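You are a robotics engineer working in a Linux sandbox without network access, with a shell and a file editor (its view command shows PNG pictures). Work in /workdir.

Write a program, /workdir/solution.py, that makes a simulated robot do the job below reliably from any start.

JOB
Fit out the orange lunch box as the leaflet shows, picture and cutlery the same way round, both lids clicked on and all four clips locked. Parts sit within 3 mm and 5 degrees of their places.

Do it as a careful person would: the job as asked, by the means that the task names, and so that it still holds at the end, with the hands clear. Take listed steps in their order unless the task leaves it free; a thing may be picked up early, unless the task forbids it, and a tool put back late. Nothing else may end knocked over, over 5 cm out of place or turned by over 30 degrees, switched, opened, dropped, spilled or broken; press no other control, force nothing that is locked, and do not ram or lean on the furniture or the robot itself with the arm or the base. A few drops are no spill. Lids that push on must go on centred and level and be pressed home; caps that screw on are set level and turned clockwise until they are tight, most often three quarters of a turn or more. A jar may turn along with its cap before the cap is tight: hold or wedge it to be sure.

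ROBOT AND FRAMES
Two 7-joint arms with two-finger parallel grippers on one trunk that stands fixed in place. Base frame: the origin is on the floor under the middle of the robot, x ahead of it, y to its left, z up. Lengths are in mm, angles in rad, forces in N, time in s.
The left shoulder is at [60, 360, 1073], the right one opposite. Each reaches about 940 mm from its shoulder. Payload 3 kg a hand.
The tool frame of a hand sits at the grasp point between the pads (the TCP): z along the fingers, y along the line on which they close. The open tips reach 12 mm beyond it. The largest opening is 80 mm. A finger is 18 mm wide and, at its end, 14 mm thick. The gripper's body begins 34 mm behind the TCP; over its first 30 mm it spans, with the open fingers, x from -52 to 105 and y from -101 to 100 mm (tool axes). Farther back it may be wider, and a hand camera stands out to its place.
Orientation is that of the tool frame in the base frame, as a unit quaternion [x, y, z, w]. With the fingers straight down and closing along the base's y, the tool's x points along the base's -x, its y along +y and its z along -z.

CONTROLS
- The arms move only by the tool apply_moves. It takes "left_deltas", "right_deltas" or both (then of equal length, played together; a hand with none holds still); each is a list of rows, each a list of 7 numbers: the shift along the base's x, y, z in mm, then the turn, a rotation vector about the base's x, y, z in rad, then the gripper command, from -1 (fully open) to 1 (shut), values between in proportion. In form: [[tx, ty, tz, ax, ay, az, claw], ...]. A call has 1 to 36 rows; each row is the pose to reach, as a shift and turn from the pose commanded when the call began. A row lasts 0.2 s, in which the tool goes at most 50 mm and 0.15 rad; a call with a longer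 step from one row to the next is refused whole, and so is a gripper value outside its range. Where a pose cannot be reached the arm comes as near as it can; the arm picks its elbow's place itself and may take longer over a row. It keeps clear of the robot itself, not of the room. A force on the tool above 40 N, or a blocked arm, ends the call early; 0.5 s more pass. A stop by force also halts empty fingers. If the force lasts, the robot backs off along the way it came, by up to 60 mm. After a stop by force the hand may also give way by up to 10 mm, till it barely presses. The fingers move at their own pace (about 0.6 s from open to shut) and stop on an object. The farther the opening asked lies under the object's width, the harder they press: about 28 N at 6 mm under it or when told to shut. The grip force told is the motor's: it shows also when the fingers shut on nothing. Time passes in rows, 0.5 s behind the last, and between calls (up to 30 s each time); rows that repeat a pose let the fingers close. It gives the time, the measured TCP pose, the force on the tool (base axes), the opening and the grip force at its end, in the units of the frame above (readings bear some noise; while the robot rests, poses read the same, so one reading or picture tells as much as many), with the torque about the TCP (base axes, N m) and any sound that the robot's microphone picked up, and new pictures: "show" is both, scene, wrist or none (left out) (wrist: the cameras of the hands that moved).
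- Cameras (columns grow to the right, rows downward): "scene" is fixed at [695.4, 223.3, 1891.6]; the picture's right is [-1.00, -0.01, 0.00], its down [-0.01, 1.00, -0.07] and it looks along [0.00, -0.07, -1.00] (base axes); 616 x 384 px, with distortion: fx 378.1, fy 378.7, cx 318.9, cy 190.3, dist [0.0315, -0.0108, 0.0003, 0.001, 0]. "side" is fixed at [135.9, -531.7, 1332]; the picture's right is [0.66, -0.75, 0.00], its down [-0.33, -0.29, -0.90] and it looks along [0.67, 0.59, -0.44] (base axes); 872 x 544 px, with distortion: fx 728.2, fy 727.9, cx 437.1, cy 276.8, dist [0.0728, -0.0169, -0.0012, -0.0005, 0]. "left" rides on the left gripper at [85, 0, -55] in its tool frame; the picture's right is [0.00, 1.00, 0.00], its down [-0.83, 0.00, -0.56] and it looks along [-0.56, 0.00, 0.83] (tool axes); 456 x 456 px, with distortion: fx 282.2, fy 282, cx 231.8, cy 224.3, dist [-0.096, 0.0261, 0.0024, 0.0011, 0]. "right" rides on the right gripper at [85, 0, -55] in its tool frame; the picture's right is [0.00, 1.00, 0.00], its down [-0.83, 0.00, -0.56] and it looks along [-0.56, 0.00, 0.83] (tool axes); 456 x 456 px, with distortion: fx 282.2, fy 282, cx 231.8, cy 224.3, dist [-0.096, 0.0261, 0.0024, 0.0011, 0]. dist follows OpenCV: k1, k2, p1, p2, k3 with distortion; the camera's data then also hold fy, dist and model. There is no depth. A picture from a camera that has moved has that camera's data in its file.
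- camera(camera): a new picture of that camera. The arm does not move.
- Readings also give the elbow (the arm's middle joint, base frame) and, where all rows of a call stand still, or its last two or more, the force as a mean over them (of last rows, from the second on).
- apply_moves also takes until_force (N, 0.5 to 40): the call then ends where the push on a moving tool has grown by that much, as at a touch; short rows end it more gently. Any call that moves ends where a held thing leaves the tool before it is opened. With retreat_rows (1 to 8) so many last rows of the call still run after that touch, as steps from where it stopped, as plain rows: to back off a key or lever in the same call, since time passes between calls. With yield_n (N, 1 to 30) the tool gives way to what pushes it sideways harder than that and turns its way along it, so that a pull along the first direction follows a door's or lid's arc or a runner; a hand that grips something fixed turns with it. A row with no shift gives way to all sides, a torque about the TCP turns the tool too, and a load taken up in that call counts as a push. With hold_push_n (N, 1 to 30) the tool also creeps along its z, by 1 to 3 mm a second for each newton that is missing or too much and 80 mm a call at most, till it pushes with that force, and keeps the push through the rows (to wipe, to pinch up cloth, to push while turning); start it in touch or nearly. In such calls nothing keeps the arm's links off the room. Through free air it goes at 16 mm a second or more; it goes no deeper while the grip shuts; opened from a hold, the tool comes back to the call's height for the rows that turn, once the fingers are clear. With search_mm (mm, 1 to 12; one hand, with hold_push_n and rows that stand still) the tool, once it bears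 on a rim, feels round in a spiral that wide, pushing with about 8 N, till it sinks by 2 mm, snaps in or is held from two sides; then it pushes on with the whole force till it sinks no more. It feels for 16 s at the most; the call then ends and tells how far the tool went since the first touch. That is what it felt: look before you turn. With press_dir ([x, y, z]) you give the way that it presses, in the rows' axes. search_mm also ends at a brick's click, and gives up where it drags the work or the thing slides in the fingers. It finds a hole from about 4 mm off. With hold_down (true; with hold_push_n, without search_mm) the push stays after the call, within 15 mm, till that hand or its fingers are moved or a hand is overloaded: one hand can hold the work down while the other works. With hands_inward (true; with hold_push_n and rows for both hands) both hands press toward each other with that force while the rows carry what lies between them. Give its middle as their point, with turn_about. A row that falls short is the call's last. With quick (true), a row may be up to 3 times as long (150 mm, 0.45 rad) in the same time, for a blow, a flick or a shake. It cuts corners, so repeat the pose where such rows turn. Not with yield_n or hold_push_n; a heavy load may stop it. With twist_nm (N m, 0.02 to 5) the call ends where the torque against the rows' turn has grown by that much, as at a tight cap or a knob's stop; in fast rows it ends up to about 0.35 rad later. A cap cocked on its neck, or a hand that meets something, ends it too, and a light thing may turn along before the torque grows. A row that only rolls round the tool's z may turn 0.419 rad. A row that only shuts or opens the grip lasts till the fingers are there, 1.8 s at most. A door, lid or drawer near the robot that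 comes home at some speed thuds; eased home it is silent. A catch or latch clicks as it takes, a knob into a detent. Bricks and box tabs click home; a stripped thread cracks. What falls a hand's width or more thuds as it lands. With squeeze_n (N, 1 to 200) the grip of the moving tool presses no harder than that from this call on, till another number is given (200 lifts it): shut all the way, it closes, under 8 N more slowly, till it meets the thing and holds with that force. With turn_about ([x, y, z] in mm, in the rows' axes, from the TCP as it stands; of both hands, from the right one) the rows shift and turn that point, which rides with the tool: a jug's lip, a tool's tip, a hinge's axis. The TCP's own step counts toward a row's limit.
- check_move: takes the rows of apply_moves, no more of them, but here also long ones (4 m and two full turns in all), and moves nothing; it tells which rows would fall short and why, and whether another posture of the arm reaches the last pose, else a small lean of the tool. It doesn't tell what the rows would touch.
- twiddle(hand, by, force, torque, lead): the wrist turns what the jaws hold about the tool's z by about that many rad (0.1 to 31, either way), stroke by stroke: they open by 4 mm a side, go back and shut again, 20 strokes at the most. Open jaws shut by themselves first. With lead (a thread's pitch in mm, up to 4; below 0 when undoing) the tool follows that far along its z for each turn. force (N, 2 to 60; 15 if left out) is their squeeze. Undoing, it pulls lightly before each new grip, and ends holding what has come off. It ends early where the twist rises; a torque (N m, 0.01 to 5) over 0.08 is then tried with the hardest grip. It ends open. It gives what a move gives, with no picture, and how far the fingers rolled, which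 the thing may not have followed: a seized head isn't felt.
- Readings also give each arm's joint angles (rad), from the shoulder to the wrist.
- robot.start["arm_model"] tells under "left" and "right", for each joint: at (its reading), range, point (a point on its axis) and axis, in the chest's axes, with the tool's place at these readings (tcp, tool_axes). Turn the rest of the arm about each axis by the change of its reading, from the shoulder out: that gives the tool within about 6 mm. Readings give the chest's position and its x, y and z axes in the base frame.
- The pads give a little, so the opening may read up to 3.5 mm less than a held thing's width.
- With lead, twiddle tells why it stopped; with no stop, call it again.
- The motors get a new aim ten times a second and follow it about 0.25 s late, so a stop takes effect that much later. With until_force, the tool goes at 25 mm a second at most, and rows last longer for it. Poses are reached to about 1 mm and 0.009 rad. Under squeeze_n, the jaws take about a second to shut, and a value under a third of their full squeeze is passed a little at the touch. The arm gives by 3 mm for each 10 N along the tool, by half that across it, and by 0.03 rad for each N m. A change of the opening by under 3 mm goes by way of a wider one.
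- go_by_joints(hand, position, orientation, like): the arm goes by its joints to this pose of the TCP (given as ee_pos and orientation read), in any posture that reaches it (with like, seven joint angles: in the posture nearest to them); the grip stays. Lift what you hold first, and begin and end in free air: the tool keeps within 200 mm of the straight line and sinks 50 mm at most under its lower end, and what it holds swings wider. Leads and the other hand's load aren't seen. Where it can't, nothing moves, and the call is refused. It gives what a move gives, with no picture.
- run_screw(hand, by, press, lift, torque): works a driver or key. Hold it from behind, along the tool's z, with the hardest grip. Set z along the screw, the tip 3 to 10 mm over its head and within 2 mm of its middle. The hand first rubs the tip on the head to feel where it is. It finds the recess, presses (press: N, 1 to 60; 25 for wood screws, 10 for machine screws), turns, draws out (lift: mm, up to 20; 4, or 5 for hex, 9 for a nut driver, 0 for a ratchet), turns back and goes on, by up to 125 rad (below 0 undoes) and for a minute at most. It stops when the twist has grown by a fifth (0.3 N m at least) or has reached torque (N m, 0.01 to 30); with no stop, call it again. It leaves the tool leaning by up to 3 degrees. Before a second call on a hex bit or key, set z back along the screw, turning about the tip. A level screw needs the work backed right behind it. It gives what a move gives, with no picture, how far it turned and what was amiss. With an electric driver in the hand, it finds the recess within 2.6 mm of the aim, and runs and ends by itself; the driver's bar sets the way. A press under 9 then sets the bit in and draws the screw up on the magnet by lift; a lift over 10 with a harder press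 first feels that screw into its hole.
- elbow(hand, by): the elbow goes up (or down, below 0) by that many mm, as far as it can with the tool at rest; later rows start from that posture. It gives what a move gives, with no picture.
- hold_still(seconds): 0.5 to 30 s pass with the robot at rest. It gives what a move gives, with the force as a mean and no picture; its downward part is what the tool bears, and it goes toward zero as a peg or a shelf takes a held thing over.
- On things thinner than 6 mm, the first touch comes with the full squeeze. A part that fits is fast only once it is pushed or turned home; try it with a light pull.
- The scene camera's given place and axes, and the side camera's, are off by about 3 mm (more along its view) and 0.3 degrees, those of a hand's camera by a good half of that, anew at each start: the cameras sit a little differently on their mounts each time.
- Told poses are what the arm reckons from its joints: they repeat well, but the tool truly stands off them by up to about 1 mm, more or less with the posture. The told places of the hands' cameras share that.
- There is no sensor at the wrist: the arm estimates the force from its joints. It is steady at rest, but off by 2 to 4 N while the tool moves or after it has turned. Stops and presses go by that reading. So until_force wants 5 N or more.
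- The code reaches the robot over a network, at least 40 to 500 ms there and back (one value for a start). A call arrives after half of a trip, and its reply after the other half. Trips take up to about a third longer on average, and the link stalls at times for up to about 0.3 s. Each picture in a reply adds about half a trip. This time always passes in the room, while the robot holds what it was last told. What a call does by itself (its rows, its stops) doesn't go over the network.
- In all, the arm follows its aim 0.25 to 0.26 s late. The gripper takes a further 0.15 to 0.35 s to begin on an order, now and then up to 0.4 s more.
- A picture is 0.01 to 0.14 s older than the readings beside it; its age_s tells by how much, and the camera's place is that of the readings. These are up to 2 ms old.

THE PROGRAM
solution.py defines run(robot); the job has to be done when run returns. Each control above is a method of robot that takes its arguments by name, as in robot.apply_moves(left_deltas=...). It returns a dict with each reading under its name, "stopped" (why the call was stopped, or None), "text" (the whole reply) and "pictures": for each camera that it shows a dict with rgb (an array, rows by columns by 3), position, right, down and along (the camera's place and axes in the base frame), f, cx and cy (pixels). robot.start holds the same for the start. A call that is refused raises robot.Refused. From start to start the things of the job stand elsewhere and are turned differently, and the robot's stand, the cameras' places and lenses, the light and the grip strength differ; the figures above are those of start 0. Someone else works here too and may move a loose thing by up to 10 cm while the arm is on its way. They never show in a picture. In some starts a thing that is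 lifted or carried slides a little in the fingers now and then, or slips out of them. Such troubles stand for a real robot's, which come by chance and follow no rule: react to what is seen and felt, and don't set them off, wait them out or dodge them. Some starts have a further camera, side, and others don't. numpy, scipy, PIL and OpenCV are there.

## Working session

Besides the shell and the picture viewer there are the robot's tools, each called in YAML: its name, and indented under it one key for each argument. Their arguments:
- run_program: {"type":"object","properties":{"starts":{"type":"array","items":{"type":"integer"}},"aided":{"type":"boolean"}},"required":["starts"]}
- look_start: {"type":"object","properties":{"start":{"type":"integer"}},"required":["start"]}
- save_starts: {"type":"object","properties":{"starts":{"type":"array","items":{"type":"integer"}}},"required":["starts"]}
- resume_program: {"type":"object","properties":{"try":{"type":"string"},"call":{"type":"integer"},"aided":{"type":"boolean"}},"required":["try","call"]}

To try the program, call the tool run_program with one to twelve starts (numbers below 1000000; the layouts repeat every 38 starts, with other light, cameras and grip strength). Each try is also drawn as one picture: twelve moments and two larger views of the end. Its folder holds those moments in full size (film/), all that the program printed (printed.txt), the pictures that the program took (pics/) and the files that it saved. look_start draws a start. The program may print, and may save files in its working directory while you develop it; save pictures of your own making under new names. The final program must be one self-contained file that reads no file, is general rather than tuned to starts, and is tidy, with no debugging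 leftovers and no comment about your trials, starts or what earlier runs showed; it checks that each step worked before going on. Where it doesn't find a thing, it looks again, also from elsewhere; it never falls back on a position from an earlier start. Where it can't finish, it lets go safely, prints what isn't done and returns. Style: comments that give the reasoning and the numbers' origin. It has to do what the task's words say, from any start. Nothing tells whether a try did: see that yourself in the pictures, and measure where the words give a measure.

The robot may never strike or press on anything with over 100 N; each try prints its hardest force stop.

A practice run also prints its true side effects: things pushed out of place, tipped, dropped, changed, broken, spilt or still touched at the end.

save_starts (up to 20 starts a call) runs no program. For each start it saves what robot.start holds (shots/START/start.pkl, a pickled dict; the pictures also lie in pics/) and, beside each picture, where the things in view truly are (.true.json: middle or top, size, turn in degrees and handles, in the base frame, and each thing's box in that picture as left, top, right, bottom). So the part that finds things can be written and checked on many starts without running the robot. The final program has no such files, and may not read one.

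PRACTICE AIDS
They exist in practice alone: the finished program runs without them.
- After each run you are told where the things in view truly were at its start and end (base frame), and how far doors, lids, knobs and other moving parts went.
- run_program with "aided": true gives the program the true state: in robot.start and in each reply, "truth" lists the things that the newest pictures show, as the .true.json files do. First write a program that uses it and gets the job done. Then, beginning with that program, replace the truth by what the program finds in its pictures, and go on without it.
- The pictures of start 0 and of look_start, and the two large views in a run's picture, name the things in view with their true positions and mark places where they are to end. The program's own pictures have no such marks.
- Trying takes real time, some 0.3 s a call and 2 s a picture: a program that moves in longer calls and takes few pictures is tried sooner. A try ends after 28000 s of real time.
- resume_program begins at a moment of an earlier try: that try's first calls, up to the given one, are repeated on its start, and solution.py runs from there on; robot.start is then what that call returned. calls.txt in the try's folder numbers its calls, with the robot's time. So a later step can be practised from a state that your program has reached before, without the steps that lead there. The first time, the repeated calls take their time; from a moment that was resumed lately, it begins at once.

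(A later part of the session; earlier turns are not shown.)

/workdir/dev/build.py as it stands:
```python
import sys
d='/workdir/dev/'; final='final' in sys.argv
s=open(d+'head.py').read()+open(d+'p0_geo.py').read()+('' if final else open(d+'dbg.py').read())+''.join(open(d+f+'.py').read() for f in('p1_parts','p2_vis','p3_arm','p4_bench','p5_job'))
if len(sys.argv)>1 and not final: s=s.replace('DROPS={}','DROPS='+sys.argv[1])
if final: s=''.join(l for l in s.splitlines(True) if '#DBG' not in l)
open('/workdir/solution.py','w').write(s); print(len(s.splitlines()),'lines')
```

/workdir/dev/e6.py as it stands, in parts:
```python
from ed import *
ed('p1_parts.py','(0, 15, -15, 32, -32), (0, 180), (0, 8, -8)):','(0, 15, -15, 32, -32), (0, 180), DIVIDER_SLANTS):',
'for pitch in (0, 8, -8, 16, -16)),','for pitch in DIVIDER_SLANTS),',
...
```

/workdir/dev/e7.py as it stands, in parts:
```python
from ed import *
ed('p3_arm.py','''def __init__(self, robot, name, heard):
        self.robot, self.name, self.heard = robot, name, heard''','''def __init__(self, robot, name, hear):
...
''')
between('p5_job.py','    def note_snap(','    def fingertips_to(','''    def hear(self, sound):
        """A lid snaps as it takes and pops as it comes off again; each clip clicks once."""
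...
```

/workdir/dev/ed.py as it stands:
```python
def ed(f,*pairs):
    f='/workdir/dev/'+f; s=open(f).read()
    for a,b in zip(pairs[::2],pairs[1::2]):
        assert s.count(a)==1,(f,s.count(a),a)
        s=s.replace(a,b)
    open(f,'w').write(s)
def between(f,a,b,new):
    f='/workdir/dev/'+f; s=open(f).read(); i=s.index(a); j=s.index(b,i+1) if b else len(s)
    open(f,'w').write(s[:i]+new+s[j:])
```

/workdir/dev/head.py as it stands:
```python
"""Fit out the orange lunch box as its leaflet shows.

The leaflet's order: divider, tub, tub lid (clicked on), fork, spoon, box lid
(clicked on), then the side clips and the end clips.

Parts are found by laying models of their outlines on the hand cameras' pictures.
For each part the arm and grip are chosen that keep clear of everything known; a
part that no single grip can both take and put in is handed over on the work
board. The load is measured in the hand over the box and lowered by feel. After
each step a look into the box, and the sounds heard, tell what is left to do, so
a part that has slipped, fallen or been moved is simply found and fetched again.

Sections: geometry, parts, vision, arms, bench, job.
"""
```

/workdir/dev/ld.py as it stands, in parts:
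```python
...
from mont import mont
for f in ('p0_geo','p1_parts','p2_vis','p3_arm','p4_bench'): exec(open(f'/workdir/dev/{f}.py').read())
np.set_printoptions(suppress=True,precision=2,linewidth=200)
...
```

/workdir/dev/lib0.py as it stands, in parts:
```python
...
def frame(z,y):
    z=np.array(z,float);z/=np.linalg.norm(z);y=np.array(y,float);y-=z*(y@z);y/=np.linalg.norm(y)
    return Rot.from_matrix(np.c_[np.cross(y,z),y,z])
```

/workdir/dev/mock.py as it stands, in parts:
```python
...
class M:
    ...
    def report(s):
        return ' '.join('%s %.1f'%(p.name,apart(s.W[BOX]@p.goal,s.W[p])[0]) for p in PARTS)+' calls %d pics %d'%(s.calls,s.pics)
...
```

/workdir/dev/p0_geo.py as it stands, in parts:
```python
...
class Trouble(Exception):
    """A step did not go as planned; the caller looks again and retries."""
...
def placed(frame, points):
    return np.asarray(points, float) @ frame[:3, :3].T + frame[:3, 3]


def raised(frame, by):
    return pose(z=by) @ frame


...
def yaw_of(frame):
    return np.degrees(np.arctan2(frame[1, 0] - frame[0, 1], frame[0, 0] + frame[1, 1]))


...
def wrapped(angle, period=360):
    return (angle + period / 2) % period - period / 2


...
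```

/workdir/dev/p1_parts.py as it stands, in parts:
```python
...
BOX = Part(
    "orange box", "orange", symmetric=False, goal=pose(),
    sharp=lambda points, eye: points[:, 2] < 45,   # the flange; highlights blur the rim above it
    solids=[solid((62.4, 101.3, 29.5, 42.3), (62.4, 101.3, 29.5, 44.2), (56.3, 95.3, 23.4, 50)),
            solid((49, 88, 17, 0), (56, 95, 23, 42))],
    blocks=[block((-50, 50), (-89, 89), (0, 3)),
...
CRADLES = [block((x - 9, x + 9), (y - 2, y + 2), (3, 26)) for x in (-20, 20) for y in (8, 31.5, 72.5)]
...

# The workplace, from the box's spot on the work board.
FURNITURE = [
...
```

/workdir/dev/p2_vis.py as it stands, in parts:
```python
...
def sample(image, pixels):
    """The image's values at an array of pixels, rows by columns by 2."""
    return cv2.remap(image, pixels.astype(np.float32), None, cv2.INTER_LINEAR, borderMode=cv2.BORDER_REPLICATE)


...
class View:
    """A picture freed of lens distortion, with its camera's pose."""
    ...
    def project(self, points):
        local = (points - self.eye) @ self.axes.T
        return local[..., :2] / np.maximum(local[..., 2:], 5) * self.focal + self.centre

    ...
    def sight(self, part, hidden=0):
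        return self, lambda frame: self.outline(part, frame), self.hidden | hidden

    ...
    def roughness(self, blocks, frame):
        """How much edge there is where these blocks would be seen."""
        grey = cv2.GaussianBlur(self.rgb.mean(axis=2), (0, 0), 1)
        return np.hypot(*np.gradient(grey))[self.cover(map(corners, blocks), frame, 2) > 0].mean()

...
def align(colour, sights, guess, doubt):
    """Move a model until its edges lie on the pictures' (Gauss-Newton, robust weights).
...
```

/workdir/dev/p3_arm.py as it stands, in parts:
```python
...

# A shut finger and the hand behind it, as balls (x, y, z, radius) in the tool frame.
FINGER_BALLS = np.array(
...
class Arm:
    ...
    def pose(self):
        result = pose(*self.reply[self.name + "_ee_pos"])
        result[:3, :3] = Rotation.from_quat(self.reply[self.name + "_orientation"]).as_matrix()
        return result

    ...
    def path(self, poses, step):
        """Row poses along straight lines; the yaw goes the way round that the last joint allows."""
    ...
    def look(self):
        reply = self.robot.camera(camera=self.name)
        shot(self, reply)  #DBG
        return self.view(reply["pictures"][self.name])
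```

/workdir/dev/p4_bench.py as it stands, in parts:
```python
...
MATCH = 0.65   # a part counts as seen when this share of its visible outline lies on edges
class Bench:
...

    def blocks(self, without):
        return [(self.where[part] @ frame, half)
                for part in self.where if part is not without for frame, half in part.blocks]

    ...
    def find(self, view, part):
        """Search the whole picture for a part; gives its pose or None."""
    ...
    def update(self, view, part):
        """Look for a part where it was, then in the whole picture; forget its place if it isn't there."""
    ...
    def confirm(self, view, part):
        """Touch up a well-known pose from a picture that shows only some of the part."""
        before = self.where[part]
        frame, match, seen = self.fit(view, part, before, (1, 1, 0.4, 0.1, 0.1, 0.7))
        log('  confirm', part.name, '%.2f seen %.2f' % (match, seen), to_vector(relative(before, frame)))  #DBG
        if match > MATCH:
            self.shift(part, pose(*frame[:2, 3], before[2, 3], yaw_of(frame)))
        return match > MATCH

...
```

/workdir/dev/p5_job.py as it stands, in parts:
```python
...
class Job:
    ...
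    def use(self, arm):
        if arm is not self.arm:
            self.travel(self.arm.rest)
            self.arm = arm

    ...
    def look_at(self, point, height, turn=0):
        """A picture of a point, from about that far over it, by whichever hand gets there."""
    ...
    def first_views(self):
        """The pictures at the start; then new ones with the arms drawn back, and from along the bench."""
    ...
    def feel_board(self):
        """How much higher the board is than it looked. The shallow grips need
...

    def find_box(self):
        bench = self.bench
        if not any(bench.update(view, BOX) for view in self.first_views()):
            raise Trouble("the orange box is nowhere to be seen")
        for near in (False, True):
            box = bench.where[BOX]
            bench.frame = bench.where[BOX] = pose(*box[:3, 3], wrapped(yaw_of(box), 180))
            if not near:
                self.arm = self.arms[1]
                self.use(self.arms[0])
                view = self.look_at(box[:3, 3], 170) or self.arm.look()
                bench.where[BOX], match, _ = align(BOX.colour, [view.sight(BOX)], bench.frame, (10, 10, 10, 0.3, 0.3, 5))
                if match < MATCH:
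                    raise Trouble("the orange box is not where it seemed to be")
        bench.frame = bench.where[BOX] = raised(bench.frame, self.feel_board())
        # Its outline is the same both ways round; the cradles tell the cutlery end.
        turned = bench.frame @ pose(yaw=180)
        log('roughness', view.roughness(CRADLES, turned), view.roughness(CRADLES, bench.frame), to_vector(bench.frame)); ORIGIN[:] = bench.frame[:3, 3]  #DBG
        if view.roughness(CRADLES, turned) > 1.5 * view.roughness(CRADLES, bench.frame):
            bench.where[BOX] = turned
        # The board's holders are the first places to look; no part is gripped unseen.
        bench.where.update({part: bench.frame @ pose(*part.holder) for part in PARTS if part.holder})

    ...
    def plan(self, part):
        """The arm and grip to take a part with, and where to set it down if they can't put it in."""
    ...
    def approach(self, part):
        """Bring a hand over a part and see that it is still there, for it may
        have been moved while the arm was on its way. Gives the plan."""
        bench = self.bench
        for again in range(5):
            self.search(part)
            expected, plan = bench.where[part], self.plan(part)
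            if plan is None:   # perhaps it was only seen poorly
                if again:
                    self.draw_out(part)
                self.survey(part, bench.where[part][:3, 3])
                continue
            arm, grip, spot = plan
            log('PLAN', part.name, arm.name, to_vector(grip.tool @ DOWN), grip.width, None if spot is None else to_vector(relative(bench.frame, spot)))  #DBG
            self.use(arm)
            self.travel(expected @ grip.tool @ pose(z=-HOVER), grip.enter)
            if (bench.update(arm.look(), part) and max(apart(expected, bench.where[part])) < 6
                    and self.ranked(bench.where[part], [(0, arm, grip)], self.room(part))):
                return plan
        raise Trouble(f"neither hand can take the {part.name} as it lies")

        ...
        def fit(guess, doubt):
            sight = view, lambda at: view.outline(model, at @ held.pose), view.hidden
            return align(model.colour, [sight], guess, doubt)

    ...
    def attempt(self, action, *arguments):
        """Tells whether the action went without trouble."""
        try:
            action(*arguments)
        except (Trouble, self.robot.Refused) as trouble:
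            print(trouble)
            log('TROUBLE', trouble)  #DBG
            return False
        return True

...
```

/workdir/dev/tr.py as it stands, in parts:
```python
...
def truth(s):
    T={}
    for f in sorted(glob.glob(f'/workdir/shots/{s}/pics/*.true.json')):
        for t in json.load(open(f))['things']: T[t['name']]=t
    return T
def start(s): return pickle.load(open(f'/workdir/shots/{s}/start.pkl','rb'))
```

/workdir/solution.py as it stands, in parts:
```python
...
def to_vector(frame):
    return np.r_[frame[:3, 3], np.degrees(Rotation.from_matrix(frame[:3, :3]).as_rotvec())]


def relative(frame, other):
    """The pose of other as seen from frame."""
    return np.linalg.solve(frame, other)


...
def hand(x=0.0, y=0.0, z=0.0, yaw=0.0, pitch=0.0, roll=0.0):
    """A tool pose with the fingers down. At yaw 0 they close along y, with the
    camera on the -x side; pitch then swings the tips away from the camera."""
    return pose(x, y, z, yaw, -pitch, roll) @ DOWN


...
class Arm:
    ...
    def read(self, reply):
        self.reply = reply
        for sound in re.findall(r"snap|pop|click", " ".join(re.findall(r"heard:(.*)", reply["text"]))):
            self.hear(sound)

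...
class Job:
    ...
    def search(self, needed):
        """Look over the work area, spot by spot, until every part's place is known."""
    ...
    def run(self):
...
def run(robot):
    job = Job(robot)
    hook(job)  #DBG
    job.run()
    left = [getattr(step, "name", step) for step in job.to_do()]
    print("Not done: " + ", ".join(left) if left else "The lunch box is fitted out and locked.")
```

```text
truly, at the end (base frame, mm): lunch box divider middle [787.0, 218.0, 794.0], turned -90.0 degrees; pickle tub middle [785.0, 181.0, 788.0], turned 90.0 degrees; small spoon middle [806.0, 270.0, 792.0], turned -90.0 degrees; small fork middle [765.0, 272.0, 791.0], turned -91.0 degrees; pickle tub lid middle [785.0, 181.0, 807.0], turned 90.0 degrees; balloon lunch box lid middle [785.0, 235.0, 820.0], turned -90.0 degrees; purple lunch box near side clip middle [736.0, -483.0, 932.0], turned to -0.0 degrees (shut 0.0, open 110.0); purple lunch box lid middle [800.0, -480.0, 941.0], turned -87.0 degrees; purple lunch box left end clip middle [795.0, -380.0, 932.0], turned to -0.0 degrees (shut 0.0, open 110.0); purple lunch box middle [800.0, -480.0, 915.0], turned -87.0 degrees; orange lunch box near side clip middle [720.0, 235.0, 811.0], turned to 0.4 degrees (shut 0.0, open 110.0)
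truly, parts that move: purple lunch box left end clip turns from 0 (shut) to 110 (open) degrees: -0 at the start, -0 to -0 on the way, -0 at the end; orange lunch box right end clip turns from 0 (shut) to 110 (open) degrees: 110 at the start, 0.2 to 110 on the way, 0.2 at the end; orange lunch box near side clip turns from 0 (shut) to 110 (open) degrees: 110 at the start, 0.2 to 110 on the way, 0.4 at the end; purple lunch box near side clip turns from 0 (shut) to 110 (open) degrees: -0 at the start, -0 to -0 on the way, -0 at the end; orange lunch box far side clip turns from 0 (shut) to 110 (open) degrees: 110 at the start, 0.1 to 110 on the way, 0.3 at the end; orange lunch box left end clip turns from 0 (shut) to 110 (open) degrees: 110 at the start, 0.2 to 110 on the way, 0.2 at the end; pink lunch box near side clip turns from 0 (shut) to 110 (open) degrees: -0 at the start, -0 to -0 on the way, -0 at the end; right bench cupboard door turns from 0 (shut) to 108 (open) degrees: 0 at the start, 0 to 0 on the way, 0 at the end
The lunch box is fitted out and locked.

start 188: the program ran to its end; ended at 422 s after 232 calls; force stops 0; side effects: none; picture: runs/064_start188/film.png
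truly, at the start (base frame, mm): lunch box divider middle [730.0, 25.0, 791.0], turned -90.0 degrees; pickle tub middle [771.0, -50.0, 785.0], turned -90.0 degrees; small spoon middle [697.0, -100.0, 784.0], turned -90.0 degrees; small fork middle [655.0, -100.0, 783.0], turned -90.0 degrees; pickle tub lid middle [779.0, -194.0, 775.0], turned -119.0 degrees; balloon lunch box lid middle [725.0, 435.0, 799.0], turned -90.0 degrees; purple lunch box left end clip middle [745.0, -430.0, 932.0], turned to -0.0 degrees (shut 0.0, open 110.0); orange lunch box middle [735.0, 185.0, 794.0], turned -90.0 degrees; lunch box work board middle [715.0, 185.0, 779.0], turned -90.0 degrees; orange lunch box right end clip middle [725.0, 321.0, 805.0], turned to 110.0 degrees (shut 0.0, open 110.0); purple lunch box lid middle [750.0, -530.0, 941.0], turned -87.0 degrees; purple lunch box middle [750.0, -530.0, 915.0], turned -87.0 degrees; orange lunch box near side clip middle [650.0, 435.0, 805.0], turned to 110.0 degrees (shut 0.0, open 110.0); purple lunch box far side clip middle [814.0, -527.0, 932.0], turned to -0.0 degrees (shut 0.0, open 110.0); lunch box leaflet middle [929.0, 199.0, 893.0], turned -90.0 degrees; orange lunch box far side clip middle [800.0, 435.0, 805.0], turned to 110.0 degrees (shut 0.0, open 110.0)
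truly, at the end (base frame, mm): lunch box divider middle [734.0, 167.0, 794.0], turned -90.0 degrees; pickle tub middle [735.0, 131.0, 788.0], turned 90.0 degrees; small spoon middle [755.0, 220.0, 792.0], turned -91.0 degrees; small fork middle [716.0, 221.0, 791.0], turned -91.0 degrees; pickle tub lid middle [735.0, 131.0, 807.0], turned -90.0 degrees; balloon lunch box lid middle [736.0, 185.0, 820.0], turned -90.0 degrees; purple lunch box near side clip middle [685.0, -534.0, 932.0], turned to -0.0 degrees (shut 0.0, open 110.0); purple lunch box left end clip middle [745.0, -430.0, 932.0], turned to -0.0 degrees (shut 0.0, open 110.0); purple lunch box lid middle [750.0, -530.0, 941.0], turned -87.0 degrees; purple lunch box middle [750.0, -530.0, 915.0], turned -87.0 degrees; orange lunch box left end clip middle [736.0, 289.0, 812.0], turned to 0.2 degrees (shut 0.0, open 110.0); orange lunch box near side clip middle [670.0, 185.0, 811.0], turned to 0.3 degrees (shut 0.0, open 110.0); purple lunch box far side clip middle [814.0, -527.0, 932.0], turned to -0.0 degrees (shut 0.0, open 110.0)
truly, parts that move: purple lunch box left end clip turns from 0 (shut) to 110 (open) degrees: -0 at the start, -0 to -0 on the way, -0 at the end; orange lunch box right end clip turns from 0 (shut) to 110 (open) degrees: 110 at the start, 0.2 to 110 on the way, 0.2 at the end; orange lunch box near side clip turns from 0 (shut) to 110 (open) degrees: 110 at the start, 0.2 to 110 on the way, 0.3 at the end; purple lunch box far side clip turns from 0 (shut) to 110 (open) degrees: -0 at the start, -0 to -0 on the way, -0 at the end; orange lunch box far side clip turns from 0 (shut) to 110 (open) degrees: 110 at the start, 0.2 to 110 on the way, 0.3 at the end; orange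 lunch box left end clip turns from 0 (shut) to 110 (open) degrees: 110 at the start, 0.2 to 110 on the way, 0.2 at the end; right bench cupboard door turns from 0 (shut) to 108 (open) degrees: 0 at the start, 0 to 0 on the way, 0 at the end; pink lunch box near side clip turns from 0 (shut) to 110 (open) degrees: -0 at the start, -0 to -0 on the way, -0 at the end
The lunch box is fitted out and locked.

start 189: the program ran to its end; ended at 504 s after 323 calls; force stops 0; side effects: none; picture: runs/064_start189/film.png
truly, at the start (base frame, mm): lunch box divider middle [780.0, -25.0, 791.0], turned -90.0 degrees; pickle tub middle [893.0, -204.0, 781.0], turned -171.0 degrees; small spoon middle [747.0, -150.0, 784.0], turned -90.0 degrees; small fork middle [705.0, -150.0, 783.0], turned -90.0 degrees; pickle tub lid middle [803.0, -241.0, 775.0], turned -177.0 degrees; balloon lunch box lid middle [775.0, 385.0, 799.0], turned -90.0 degrees; purple lunch box left end clip middle [795.0, -480.0, 932.0], turned to -0.0 degrees (shut 0.0, open 110.0); purple lunch box near side clip middle [735.0, -584.0, 932.0], turned to -0.0 degrees (shut 0.0, open 110.0); purple lunch box lid middle [800.0, -580.0, 941.0], turned -87.0 degrees; purple lunch box middle [800.0, -580.0, 915.0], turned -87.0 degrees; orange lunch box middle [785.0, 135.0, 794.0], turned -90.0 degrees; orange lunch box right end clip middle [775.0, 271.0, 805.0], turned to 110.0 degrees (shut 0.0, open 110.0); lunch box work board middle [765.0, 135.0, 779.0], turned -90.0 degrees; orange lunch box near side clip middle [700.0, 385.0, 805.0], turned to 110.0 degrees (shut 0.0, open 110.0)
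truly, at the end (base frame, mm): lunch box divider middle [786.0, 117.0, 794.0], turned -90.0 degrees; pickle tub middle [784.0, 81.0, 788.0], turned -89.0 degrees; small spoon middle [805.0, 172.0, 792.0], turned -90.0 degrees; small fork middle [765.0, 172.0, 791.0], turned -90.0 degrees; pickle tub lid middle [784.0, 81.0, 806.0], turned 91.0 degrees; balloon lunch box lid middle [785.0, 135.0, 820.0], turned -91.0 degrees; purple lunch box left end clip middle [795.0, -480.0, 932.0], turned to -0.0 degrees (shut 0.0, open 110.0); purple lunch box lid middle [800.0, -580.0, 941.0], turned -87.0 degrees; purple lunch box middle [800.0, -580.0, 915.0], turned -87.0 degrees
truly, parts that move: purple lunch box left end clip turns from 0 (shut) to 110 (open) degrees: -0 at the start, -0 to -0 on the way, -0 at the end; purple lunch box near side clip turns from 0 (shut) to 110 (open) degrees: -0 at the start, -0 to -0 on the way, -0 at the end; orange lunch box right end clip turns from 0 (shut) to 110 (open) degrees: 110 at the start, 0.2 to 110 on the way, 0.3 at the end; orange lunch box near side clip turns from 0 (shut) to 110 (open) degrees: 110 at the start, 0.2 to 110 on the way, 0.4 at the end; orange lunch box far side clip turns from 0 (shut) to 110 (open) degrees: 110 at the start, 0.2 to 110 on the way, 0.3 at the end; orange lunch box left end clip turns from 0 (shut) to 110 (open) degrees: 110 at the start, 0.2 to 110 on the way, 0.2 at the end; right bench cupboard door turns from 0 (shut) to 108 (open) degrees: 0 at the start, 0 to 0 on the way, 0 at the end; left bench cupboard door turns from 0 (shut) to 108 (open) degrees: 0 at the start, 0 to 0 on the way, 0 at the end
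The lunch box is fitted out and locked.
```

```bash
cd /workdir/dev && cat > /tmp/e.py <<'EOF'
import sys; sys.path.insert(0,'/workdir/dev')
from ed import *
between('p5_job.py','    def find_box(self):','        # Its outline is the same','''    def sight_box(self):
        """Spot the box from afar, which also tells where the work board is; gives a picture from near by."""
        bench, unknown = self.bench, self.bench.frame
        for far in self.first_views():
            if (box := bench.find(far, BOX)) is not None:
                bench.anchor(box)
                self.arm = self.arms[1]   # sends the right arm to rest
                self.use(self.arms[0])
                view = self.look_at(box[:3, 3], 170) or self.arm.look()
                box, match, _ = align(BOX.colour, [view.sight(BOX)], bench.frame, (10, 10, 10, 0.3, 0.3, 5))
                if match > MATCH:
                    bench.anchor(box)
                if match > MATCH or bench.update(view, BOX):   # it may have been moved meanwhile
                    return view
                bench.frame, bench.where = unknown, {}
        raise Trouble("the orange box is nowhere to be seen")

    def find_box(self):
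        bench, view = self.bench, self.sight_box()
        error = self.feel_board()
        bench.frame = raised(bench.frame, error)
        box = bench.where[BOX] = pose(*bench.where[BOX][:2, 3], bench.frame[2, 3], wrapped(yaw_of(bench.where[BOX]), 180))
''')
ed('p5_job.py','''        turned = bench.frame @ pose(yaw=180)
''','''        turned = box @ pose(yaw=180)
''','1.5 * view.roughness(CRADLES, bench.frame)','1.5 * view.roughness(CRADLES, box)',
'''        """Tells whether the action went without trouble."""
        try:
            action(*arguments)
        except (Trouble, self.robot.Refused) as trouble:
            print(trouble)
''','''        """Tells whether the action went without trouble. Whatever went wrong, a
        refused call included, the job must go on to set its load down and report."""
        try:
            action(*arguments)
        except Exception as trouble:
            print(f"{type(trouble).__name__}: {trouble}")
            if not isinstance(trouble, Trouble): import traceback; print(traceback.format_exc())  #DBG
''')
ed('p4_bench.py','''    def blocks(self, without):''','''    def anchor(self, box):
        """Take the box, seen at this pose, to stand on its spot."""
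        self.frame = self.where[BOX] = pose(*box[:3, 3], wrapped(yaw_of(box), 180))

    def blocks(self, without):''')
EOF
python3 /tmp/e.py && python3 build.py && python3 mock.py 3 | tail -2; cat tr.py; ls ../shots | wc -l; cat > t.py <<'EOF'
from ld import *
ims=[]
for n in sorted(map(int,os.listdir('/workdir/shots'))):
    st=start(n)
    if 'side' not in st['pictures']: continue
    b=np.array(truth(n)['lunch box work board']['centre'])+[20,0,-10]; F=pose(*b)@pose(98,0,-9,pitch=30); v=View(st['pictures']['side'])
    z,y=np.meshgrid(np.linspace(310,0,130),np.linspace(225,-197,180),indexing='ij')
    ims.append((np.clip(sample(v.rgb,v.project(placed(F,np.stack([0*y,y,z],-1))))[:,:,::-1],0,1)*255).astype(np.uint8))
print(len(ims)); ims=ims[:24]; ims+=[ims[0]*0]*(-len(ims)%6)
cv2.imwrite('m.png',np.vstack([np.hstack(ims[i:i+6]) for i in range(0,len(ims),6)]))
EOF
python3 t.py
```

```text
1600 lines
The lunch box is fitted out and locked.
3 divider 0.6 tub 0.2 tub lid 0.2 fork 0.0 spoon 0.0 box lid 0.3 calls 166 pics 26 7 s
import json,glob,pickle
def truth(s):
    T={}
    for f in sorted(glob.glob(f'/workdir/shots/{s}/pics/*.true.json')):
        for t in json.load(open(f))['things']: T[t['name']]=t
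    return T
def start(s): return pickle.load(open(f'/workdir/shots/{s}/start.pkl','rb'))
38
38
```

View /workdir/dev/m.png

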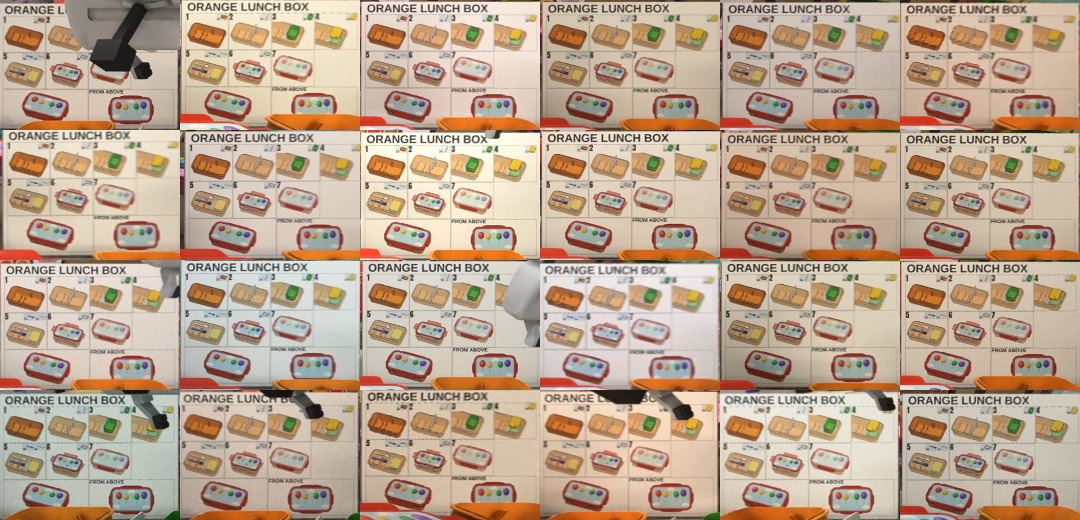

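```bash
cd /workdir/dev && cat > t.py <<'EOF'
from mock import *
def hook(s,h):
    if s.calls==2 and not getattr(s,'done',0): s.done=1; s.W[BOX]=s.W[BOX]@pose(15,35,0,8)
m=M(3,hook); run(m); print(m.report())
EOF
python3 t.py; python3 build.py final; python3 - <<'EOF'
import ast,re,collections
s=open('/workdir/solution.py').read(); t=ast.parse(s)
names=collections.Counter(re.findall(r'[A-Za-z_]\w*',s))
defs=[n.name for n in ast.walk(t) if isinstance(n,(ast.FunctionDef,ast.ClassDef))]+[x.id for n in t.body if isinstance(n,ast.Assign) for tg in n.targets for x in ast.walk(tg) if isinstance(x,ast.Name)]
print('unused',[d for d in defs if names[d]<2])
for f in ast.walk(t):
    if isinstance(f,ast.FunctionDef):
        st={x.id for x in ast.walk(f) if isinstance(x,ast.Name) and isinstance(x.ctx,ast.Store)}|{a.arg for a in f.args.args}; ld={x.id for x in ast.walk(f) if isinstance(x,ast.Name) and isinstance(x.ctx,ast.Load)}
        if st-ld-{'_','self'}: print(f.name,st-ld-{'_','self'})
print('long',[(i+1,len(l)) for i,l in enumerate(s.split('\n')) if len(l)>120])
print([l for l in s.split('\n') if re.search(r'\b(log|trace|shot|hook|open|truth|ORIGIN)\(|DBG|truth|trial|\bruns?\b.*#|#.*\b(starts?|runs?|earlier)\b',l)])
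EOF
grep -n -A38 "def sight_box" ../solution.py | cut -d- -f2- | tail -24
```

```text
The lunch box is fitted out and locked.
divider 0.6 tub 0.2 tub lid 0.4 fork 0.1 spoon 0.0 box lid 0.4 calls 151 pics 26
1540 lines
unused ['__post_init__']
confirm {'seen'}
approach {'spot'}
long [(1097, 122)]
['    sharp=lambda points, eye: points[:, 0] * np.sign(eye[0]) < 47.4,   # the near end runs on down the end face', '                score = np.log((smooth.min(axis=2) if colour == "white" else smooth[..., 1]) + 0.05) / np.log(1.5)', '                if cv2.contourArea(contour, oriented=True) < -40:   # holes run the other way round']
        raise Trouble("the orange box is nowhere to be seen")

    def find_box(self):
        bench, view = self.bench, self.sight_box()
        error = self.feel_board()
        bench.frame = raised(bench.frame, error)
        box = bench.where[BOX] = pose(*bench.where[BOX][:2, 3], bench.frame[2, 3], wrapped(yaw_of(bench.where[BOX]), 180))
        # Its outline is the same both ways round; the cradles tell the cutlery end.
        turned = box @ pose(yaw=180)
        if view.roughness(CRADLES, turned) > 1.5 * view.roughness(CRADLES, box):
            bench.where[BOX] = turned
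        # The board's holders are the first places to look; no part is gripped unseen.
        bench.where.update({part: bench.frame @ pose(*part.holder) for part in PARTS if part.holder})

    def survey(self, part, point):
        """Look round a point from three sides for a part that may lie any way; tells whether it is there."""
        point, height = np.r_[point[:2], self.bench.frame[2, 3]], 230 if part is LID else 150
        views = [self.look_at(point, height, turn) for turn in (70, 0, -70)]
        return self.bench.locate([view for view in views if view], part)

    def search(self, needed):
        """Look over the work area, spot by spot, until every part's place is known."""
        bench = self.bench
        spots = [placed(bench.frame, (*spot, 0)) for spot in SEARCH]
```

```bash
cd /workdir/dev && cat > /tmp/e.py <<'EOF'
import sys; sys.path.insert(0,'/workdir/dev')
from ed import *
ed('p5_job.py','''        error = self.feel_board()
        bench.frame = raised(bench.frame, error)
        box = bench.where[BOX] = pose(*bench.where[BOX][:2, 3], bench.frame[2, 3], wrapped(yaw_of(bench.where[BOX]), 180))
''','''        bench.frame = raised(bench.frame, self.feel_board())
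        seen = bench.where[BOX]
        box = bench.where[BOX] = pose(*seen[:2, 3], bench.frame[2, 3], wrapped(yaw_of(seen), 180))
''','''            arm, grip, spot = plan
''','''            arm, grip, _ = plan
            spot = plan[2]  #DBG
''')
ed('p4_bench.py','''        frame, match, seen = self.fit(view, part, before, (1, 1''','''        frame, match, _ = self.fit(view, part, before, (1, 1''',"'%.2f seen %.2f' % (match, seen), to_vector(relative(before","'%.2f seen %.2f' % (match, _), to_vector(relative(before")
ed('p1_parts.py',"# The workplace, from the box's spot on the work board.","# The fixed things of the workplace, measured from the box's spot on the work board.")
ed('p3_arm.py',"# A shut finger and the hand behind it, as balls (x, y, z, radius) in the tool frame.","# A shut finger and the hand behind it, as balls (x, y, z, radius) in the tool frame. The\n# fingertip's and the body's sizes are the robot's given ones; the rest is measured on the hand.")
EOF
python3 /tmp/e.py && python3 build.py final && python3 mock.py 3 | tail -2; cp p*_*.py head.py bak/; md5sum ../solution.py
```

```text
1541 lines
The lunch box is fitted out and locked.
3 divider 0.6 tub 0.2 tub lid 0.2 fork 0.0 spoon 0.0 box lid 0.3 calls 166 pics 26 9 s
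7c7ada02d6400fcad15919301fb7d5bc  ../solution.py
```

run_program:
  starts: [190,191,192,193,194,195,196,197,198,199,200,201]

```text
start 190: the program ran to its end; ended at 414 s after 266 calls; force stops 0; side effects: none; picture: runs/065_start190/film.png
truly, at the start (base frame, mm): lunch box divider middle [780.0, 25.0, 791.0], turned -90.0 degrees; pickle tub middle [807.0, -265.0, 776.0], turned -58.0 degrees; small spoon middle [747.0, -100.0, 784.0], turned -90.0 degrees; small fork middle [705.0, -100.0, 783.0], turned -90.0 degrees; pickle tub lid middle [854.0, -112.0, 775.0], turned 171.0 degrees; balloon lunch box lid middle [775.0, 435.0, 799.0], turned -90.0 degrees; purple lunch box left end clip middle [795.0, -430.0, 932.0], turned to -0.0 degrees (shut 0.0, open 110.0); purple lunch box near side clip middle [735.0, -534.0, 932.0], turned to -0.0 degrees (shut 0.0, open 110.0); orange lunch box right end clip middle [775.0, 321.0, 805.0], turned to 110.0 degrees (shut 0.0, open 110.0); purple lunch box lid middle [800.0, -530.0, 941.0], turned -87.0 degrees; orange lunch box near side clip middle [700.0, 435.0, 805.0], turned to 110.0 degrees (shut 0.0, open 110.0); purple lunch box middle [800.0, -530.0, 915.0], turned -87.0 degrees; orange lunch box middle [785.0, 185.0, 794.0], turned -90.0 degrees; lunch box work board middle [765.0, 185.0, 779.0], turned -90.0 degrees; purple lunch box far side clip middle [864.0, -527.0, 932.0], turned to -0.0 degrees (shut 0.0, open 110.0); orange lunch box far side clip middle [850.0, 435.0, 805.0], turned to 110.0 degrees (shut 0.0, open 110.0)
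truly, at the end (base frame, mm): lunch box divider middle [785.0, 166.0, 794.0], turned -90.0 degrees; pickle tub middle [785.0, 130.0, 788.0], turned 89.0 degrees; small spoon middle [805.0, 221.0, 792.0], turned -90.0 degrees; small fork middle [765.0, 221.0, 791.0], turned -91.0 degrees; pickle tub lid middle [785.0, 130.0, 807.0], turned 89.0 degrees; balloon lunch box lid middle [785.0, 184.0, 820.0], turned -90.0 degrees; purple lunch box near side clip middle [735.0, -534.0, 932.0], turned to -0.0 degrees (shut 0.0, open 110.0); purple lunch box left end clip middle [795.0, -430.0, 932.0], turned to -0.0 degrees (shut 0.0, open 110.0); purple lunch box lid middle [800.0, -530.0, 941.0], turned -87.0 degrees; purple lunch box middle [800.0, -530.0, 915.0], turned -87.0 degrees
truly, parts that move: purple lunch box left end clip turns from 0 (shut) to 110 (open) degrees: -0 at the start, -0 to -0 on the way, -0 at the end; purple lunch box near side clip turns from 0 (shut) to 110 (open) degrees: -0 at the start, -0 to -0 on the way, -0 at the end; orange lunch box right end clip turns from 0 (shut) to 110 (open) degrees: 110 at the start, 0.2 to 110 on the way, 0.3 at the end; orange lunch box near side clip turns from 0 (shut) to 110 (open) degrees: 110 at the start, 0.5 to 110 on the way, 0.5 at the end; purple lunch box far side clip turns from 0 (shut) to 110 (open) degrees: -0 at the start, -0 to -0 on the way, -0 at the end; orange lunch box far side clip turns from 0 (shut) to 110 (open) degrees: 110 at the start, 0.2 to 110 on the way, 0.3 at the end; orange lunch box left end clip turns from 0 (shut) to 110 (open) degrees: 110 at the start, 0.2 to 110 on the way, 0.2 at the end; pink lunch box near side clip turns from 0 (shut) to 110 (open) degrees: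 -0 at the start, -0 to -0 on the way, -0 at the end
The lunch box is fitted out and locked.

start 191: the program ran to its end; ended at 327 s after 233 calls; force stops 0; side effects: none; picture: runs/065_start191/film.png
truly, at the start (base frame, mm): lunch box divider middle [680.0, 125.0, 791.0], turned -90.0 degrees; pickle tub middle [812.0, -22.0, 776.0], turned -180.0 degrees; small spoon middle [647.0, 0.0, 784.0], turned -90.0 degrees; small fork middle [605.0, 0.0, 783.0], turned -90.0 degrees; pickle tub lid middle [650.0, -142.0, 766.0], turned -169.0 degrees; balloon lunch box lid middle [675.0, 535.0, 799.0], turned -90.0 degrees; purple lunch box left end clip middle [695.0, -330.0, 932.0], turned to -0.0 degrees (shut 0.0, open 110.0); purple lunch box near side clip middle [635.0, -434.0, 932.0], turned to -0.0 degrees (shut 0.0, open 110.0); orange lunch box middle [685.0, 285.0, 794.0], turned -90.0 degrees; lunch box work board middle [665.0, 285.0, 779.0], turned -90.0 degrees; orange lunch box right end clip middle [675.0, 421.0, 805.0], turned to 110.0 degrees (shut 0.0, open 110.0); purple lunch box lid middle [700.0, -430.0, 941.0], turned -87.0 degrees; orange lunch box near side clip middle [600.0, 535.0, 805.0], turned to 110.0 degrees (shut 0.0, open 110.0); purple lunch box middle [700.0, -430.0, 915.0], turned -87.0 degrees; orange lunch box far side clip middle [750.0, 535.0, 805.0], turned to 110.0 degrees (shut 0.0, open 110.0); lunch box leaflet middle [879.0, 299.0, 893.0], turned -90.0 degrees
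truly, at the end (base frame, mm): lunch box divider middle [686.0, 267.0, 794.0], turned -90.0 degrees; pickle tub middle [684.0, 231.0, 788.0], turned -90.0 degrees; small spoon middle [705.0, 321.0, 792.0], turned -90.0 degrees; small fork middle [665.0, 322.0, 791.0], turned -90.0 degrees; pickle tub lid middle [684.0, 231.0, 807.0], turned -90.0 degrees; balloon lunch box lid middle [685.0, 285.0, 820.0], turned -90.0 degrees; purple lunch box near side clip middle [635.0, -434.0, 932.0], turned to -0.0 degrees (shut 0.0, open 110.0); purple lunch box lid middle [700.0, -430.0, 941.0], turned -87.0 degrees; purple lunch box middle [700.0, -430.0, 915.0], turned -87.0 degrees; purple lunch box right end clip middle [705.0, -531.0, 932.0], turned to -0.0 degrees (shut 0.0, open 110.0); purple lunch box left end clip middle [695.0, -330.0, 932.0], turned to -0.0 degrees (shut 0.0, open 110.0); orange lunch box near side clip middle [619.0, 286.0, 811.0], turned to 0.3 degrees (shut 0.0, open 110.0); orange lunch box left end clip middle [686.0, 390.0, 812.0], turned to 0.2 degrees (shut 0.0, open 110.0); lunch box work board middle [665.0, 285.0, 779.0], turned -90.0 degrees; orange lunch box middle [685.0, 285.0, 794.0], turned -90.0 degrees; orange lunch box far side clip middle [750.0, 285.0, 811.0], turned to 0.3 degrees (shut 0.0, open 110.0)
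truly, parts that move: purple lunch box left end clip turns from 0 (shut) to 110 (open) degrees: -0 at the start, -0 to -0 on the way, -0 at the end; purple lunch box near side clip turns from 0 (shut) to 110 (open) degrees: -0 at the start, -0 to -0 on the way, -0 at the end; orange lunch box right end clip turns from 0 (shut) to 110 (open) degrees: 110 at the start, 0.2 to 110 on the way, 0.2 at the end; orange lunch box near side clip turns from 0 (shut) to 110 (open) degrees: 110 at the start, 0.3 to 110 on the way, 0.3 at the end; orange lunch box far side clip turns from 0 (shut) to 110 (open) degrees: 110 at the start, 0.2 to 110 on the way, 0.3 at the end; right bench cupboard door turns from 0 (shut) to 108 (open) degrees: 0 at the start, 0 to 0 on the way, 0 at the end; orange lunch box left end clip turns from 0 (shut) to 110 (open) degrees: 110 at the start, 0.2 to 110 on the way, 0.2 at the end; purple lunch box right end clip turns from 0 (shut) to 110 (open) degrees: -0 at the start, -0 to -0 on the way, -0 at the end
The lunch box is fitted out and locked.

start 192: the program ran to its end; ended at 299 s after 204 calls; force stops 0; side effects: none; picture: runs/065_start192/film.png
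truly, at the start (base frame, mm): lunch box divider middle [680.0, 25.0, 791.0], turned -90.0 degrees; pickle tub middle [721.0, -50.0, 785.0], turned -90.0 degrees; small spoon middle [647.0, -100.0, 784.0], turned -90.0 degrees; small fork middle [605.0, -100.0, 783.0], turned -90.0 degrees; pickle tub lid middle [641.0, -207.0, 773.0], turned 152.0 degrees; balloon lunch box lid middle [675.0, 435.0, 799.0], turned -90.0 degrees; orange lunch box right end clip middle [675.0, 322.0, 805.0], turned to 110.0 degrees (shut 0.0, open 110.0); orange lunch box middle [685.0, 185.0, 794.0], turned -90.0 degrees; lunch box work board middle [665.0, 185.0, 779.0], turned -90.0 degrees; orange lunch box near side clip middle [600.0, 435.0, 805.0], turned to 110.0 degrees (shut 0.0, open 110.0); lunch box leaflet middle [879.0, 199.0, 893.0], turned -90.0 degrees; orange lunch box far side clip middle [750.0, 435.0, 805.0], turned to 110.0 degrees (shut 0.0, open 110.0); purple lunch box left end clip middle [695.0, -430.0, 932.0], turned to -0.0 degrees (shut 0.0, open 110.0); orange lunch box left end clip middle [675.0, 548.0, 805.0], turned to 110.0 degrees (shut 0.0, open 110.0); purple lunch box near side clip middle [636.0, -533.0, 932.0], turned to -0.0 degrees (shut 0.0, open 110.0); purple lunch box lid middle [700.0, -530.0, 941.0], turned -87.0 degrees
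truly, at the end (base frame, mm): lunch box divider middle [686.0, 169.0, 794.0], turned -90.0 degrees; pickle tub middle [685.0, 134.0, 788.0], turned -89.0 degrees; small spoon middle [704.0, 223.0, 792.0], turned -90.0 degrees; small fork middle [665.0, 223.0, 791.0], turned -90.0 degrees; pickle tub lid middle [685.0, 134.0, 807.0], turned 90.0 degrees; balloon lunch box lid middle [685.0, 187.0, 820.0], turned -90.0 degrees; purple lunch box near side clip middle [636.0, -533.0, 932.0], turned to -0.0 degrees (shut 0.0, open 110.0); purple lunch box left end clip middle [695.0, -430.0, 932.0], turned to -0.0 degrees (shut 0.0, open 110.0); purple lunch box lid middle [700.0, -530.0, 941.0], turned -87.0 degrees; purple lunch box middle [700.0, -530.0, 915.0], turned -87.0 degrees; orange lunch box left end clip middle [685.0, 291.0, 812.0], turned to 0.2 degrees (shut 0.0, open 110.0); orange lunch box near side clip middle [620.0, 187.0, 811.0], turned to 0.5 degrees (shut 0.0, open 110.0); lunch box work board middle [665.0, 185.0, 779.0], turned -90.0 degrees
truly, parts that move: orange lunch box right end clip turns from 0 (shut) to 110 (open) degrees: 110 at the start, 0.2 to 110 on the way, 0.3 at the end; orange lunch box near side clip turns from 0 (shut) to 110 (open) degrees: 110 at the start, 0.5 to 110 on the way, 0.5 at the end; orange lunch box far side clip turns from 0 (shut) to 110 (open) degrees: 110 at the start, 0.1 to 110 on the way, 0.3 at the end; purple lunch box left end clip turns from 0 (shut) to 110 (open) degrees: -0 at the start, -0 to -0 on the way, -0 at the end; orange lunch box left end clip turns from 0 (shut) to 110 (open) degrees: 110 at the start, 0.2 to 110 on the way, 0.2 at the end; purple lunch box near side clip turns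 from 0 (shut) to 110 (open) degrees: -0 at the start, -0 to -0 on the way, -0 at the end; right bench cupboard door turns from 0 (shut) to 108 (open) degrees: 0 at the start, 0 to 0 on the way, 0 at the end
The lunch box is fitted out and locked.

start 193: the program ran to its end; ended at 359 s after 237 calls; force stops 0; side effects: none; picture: runs/065_start193/film.png
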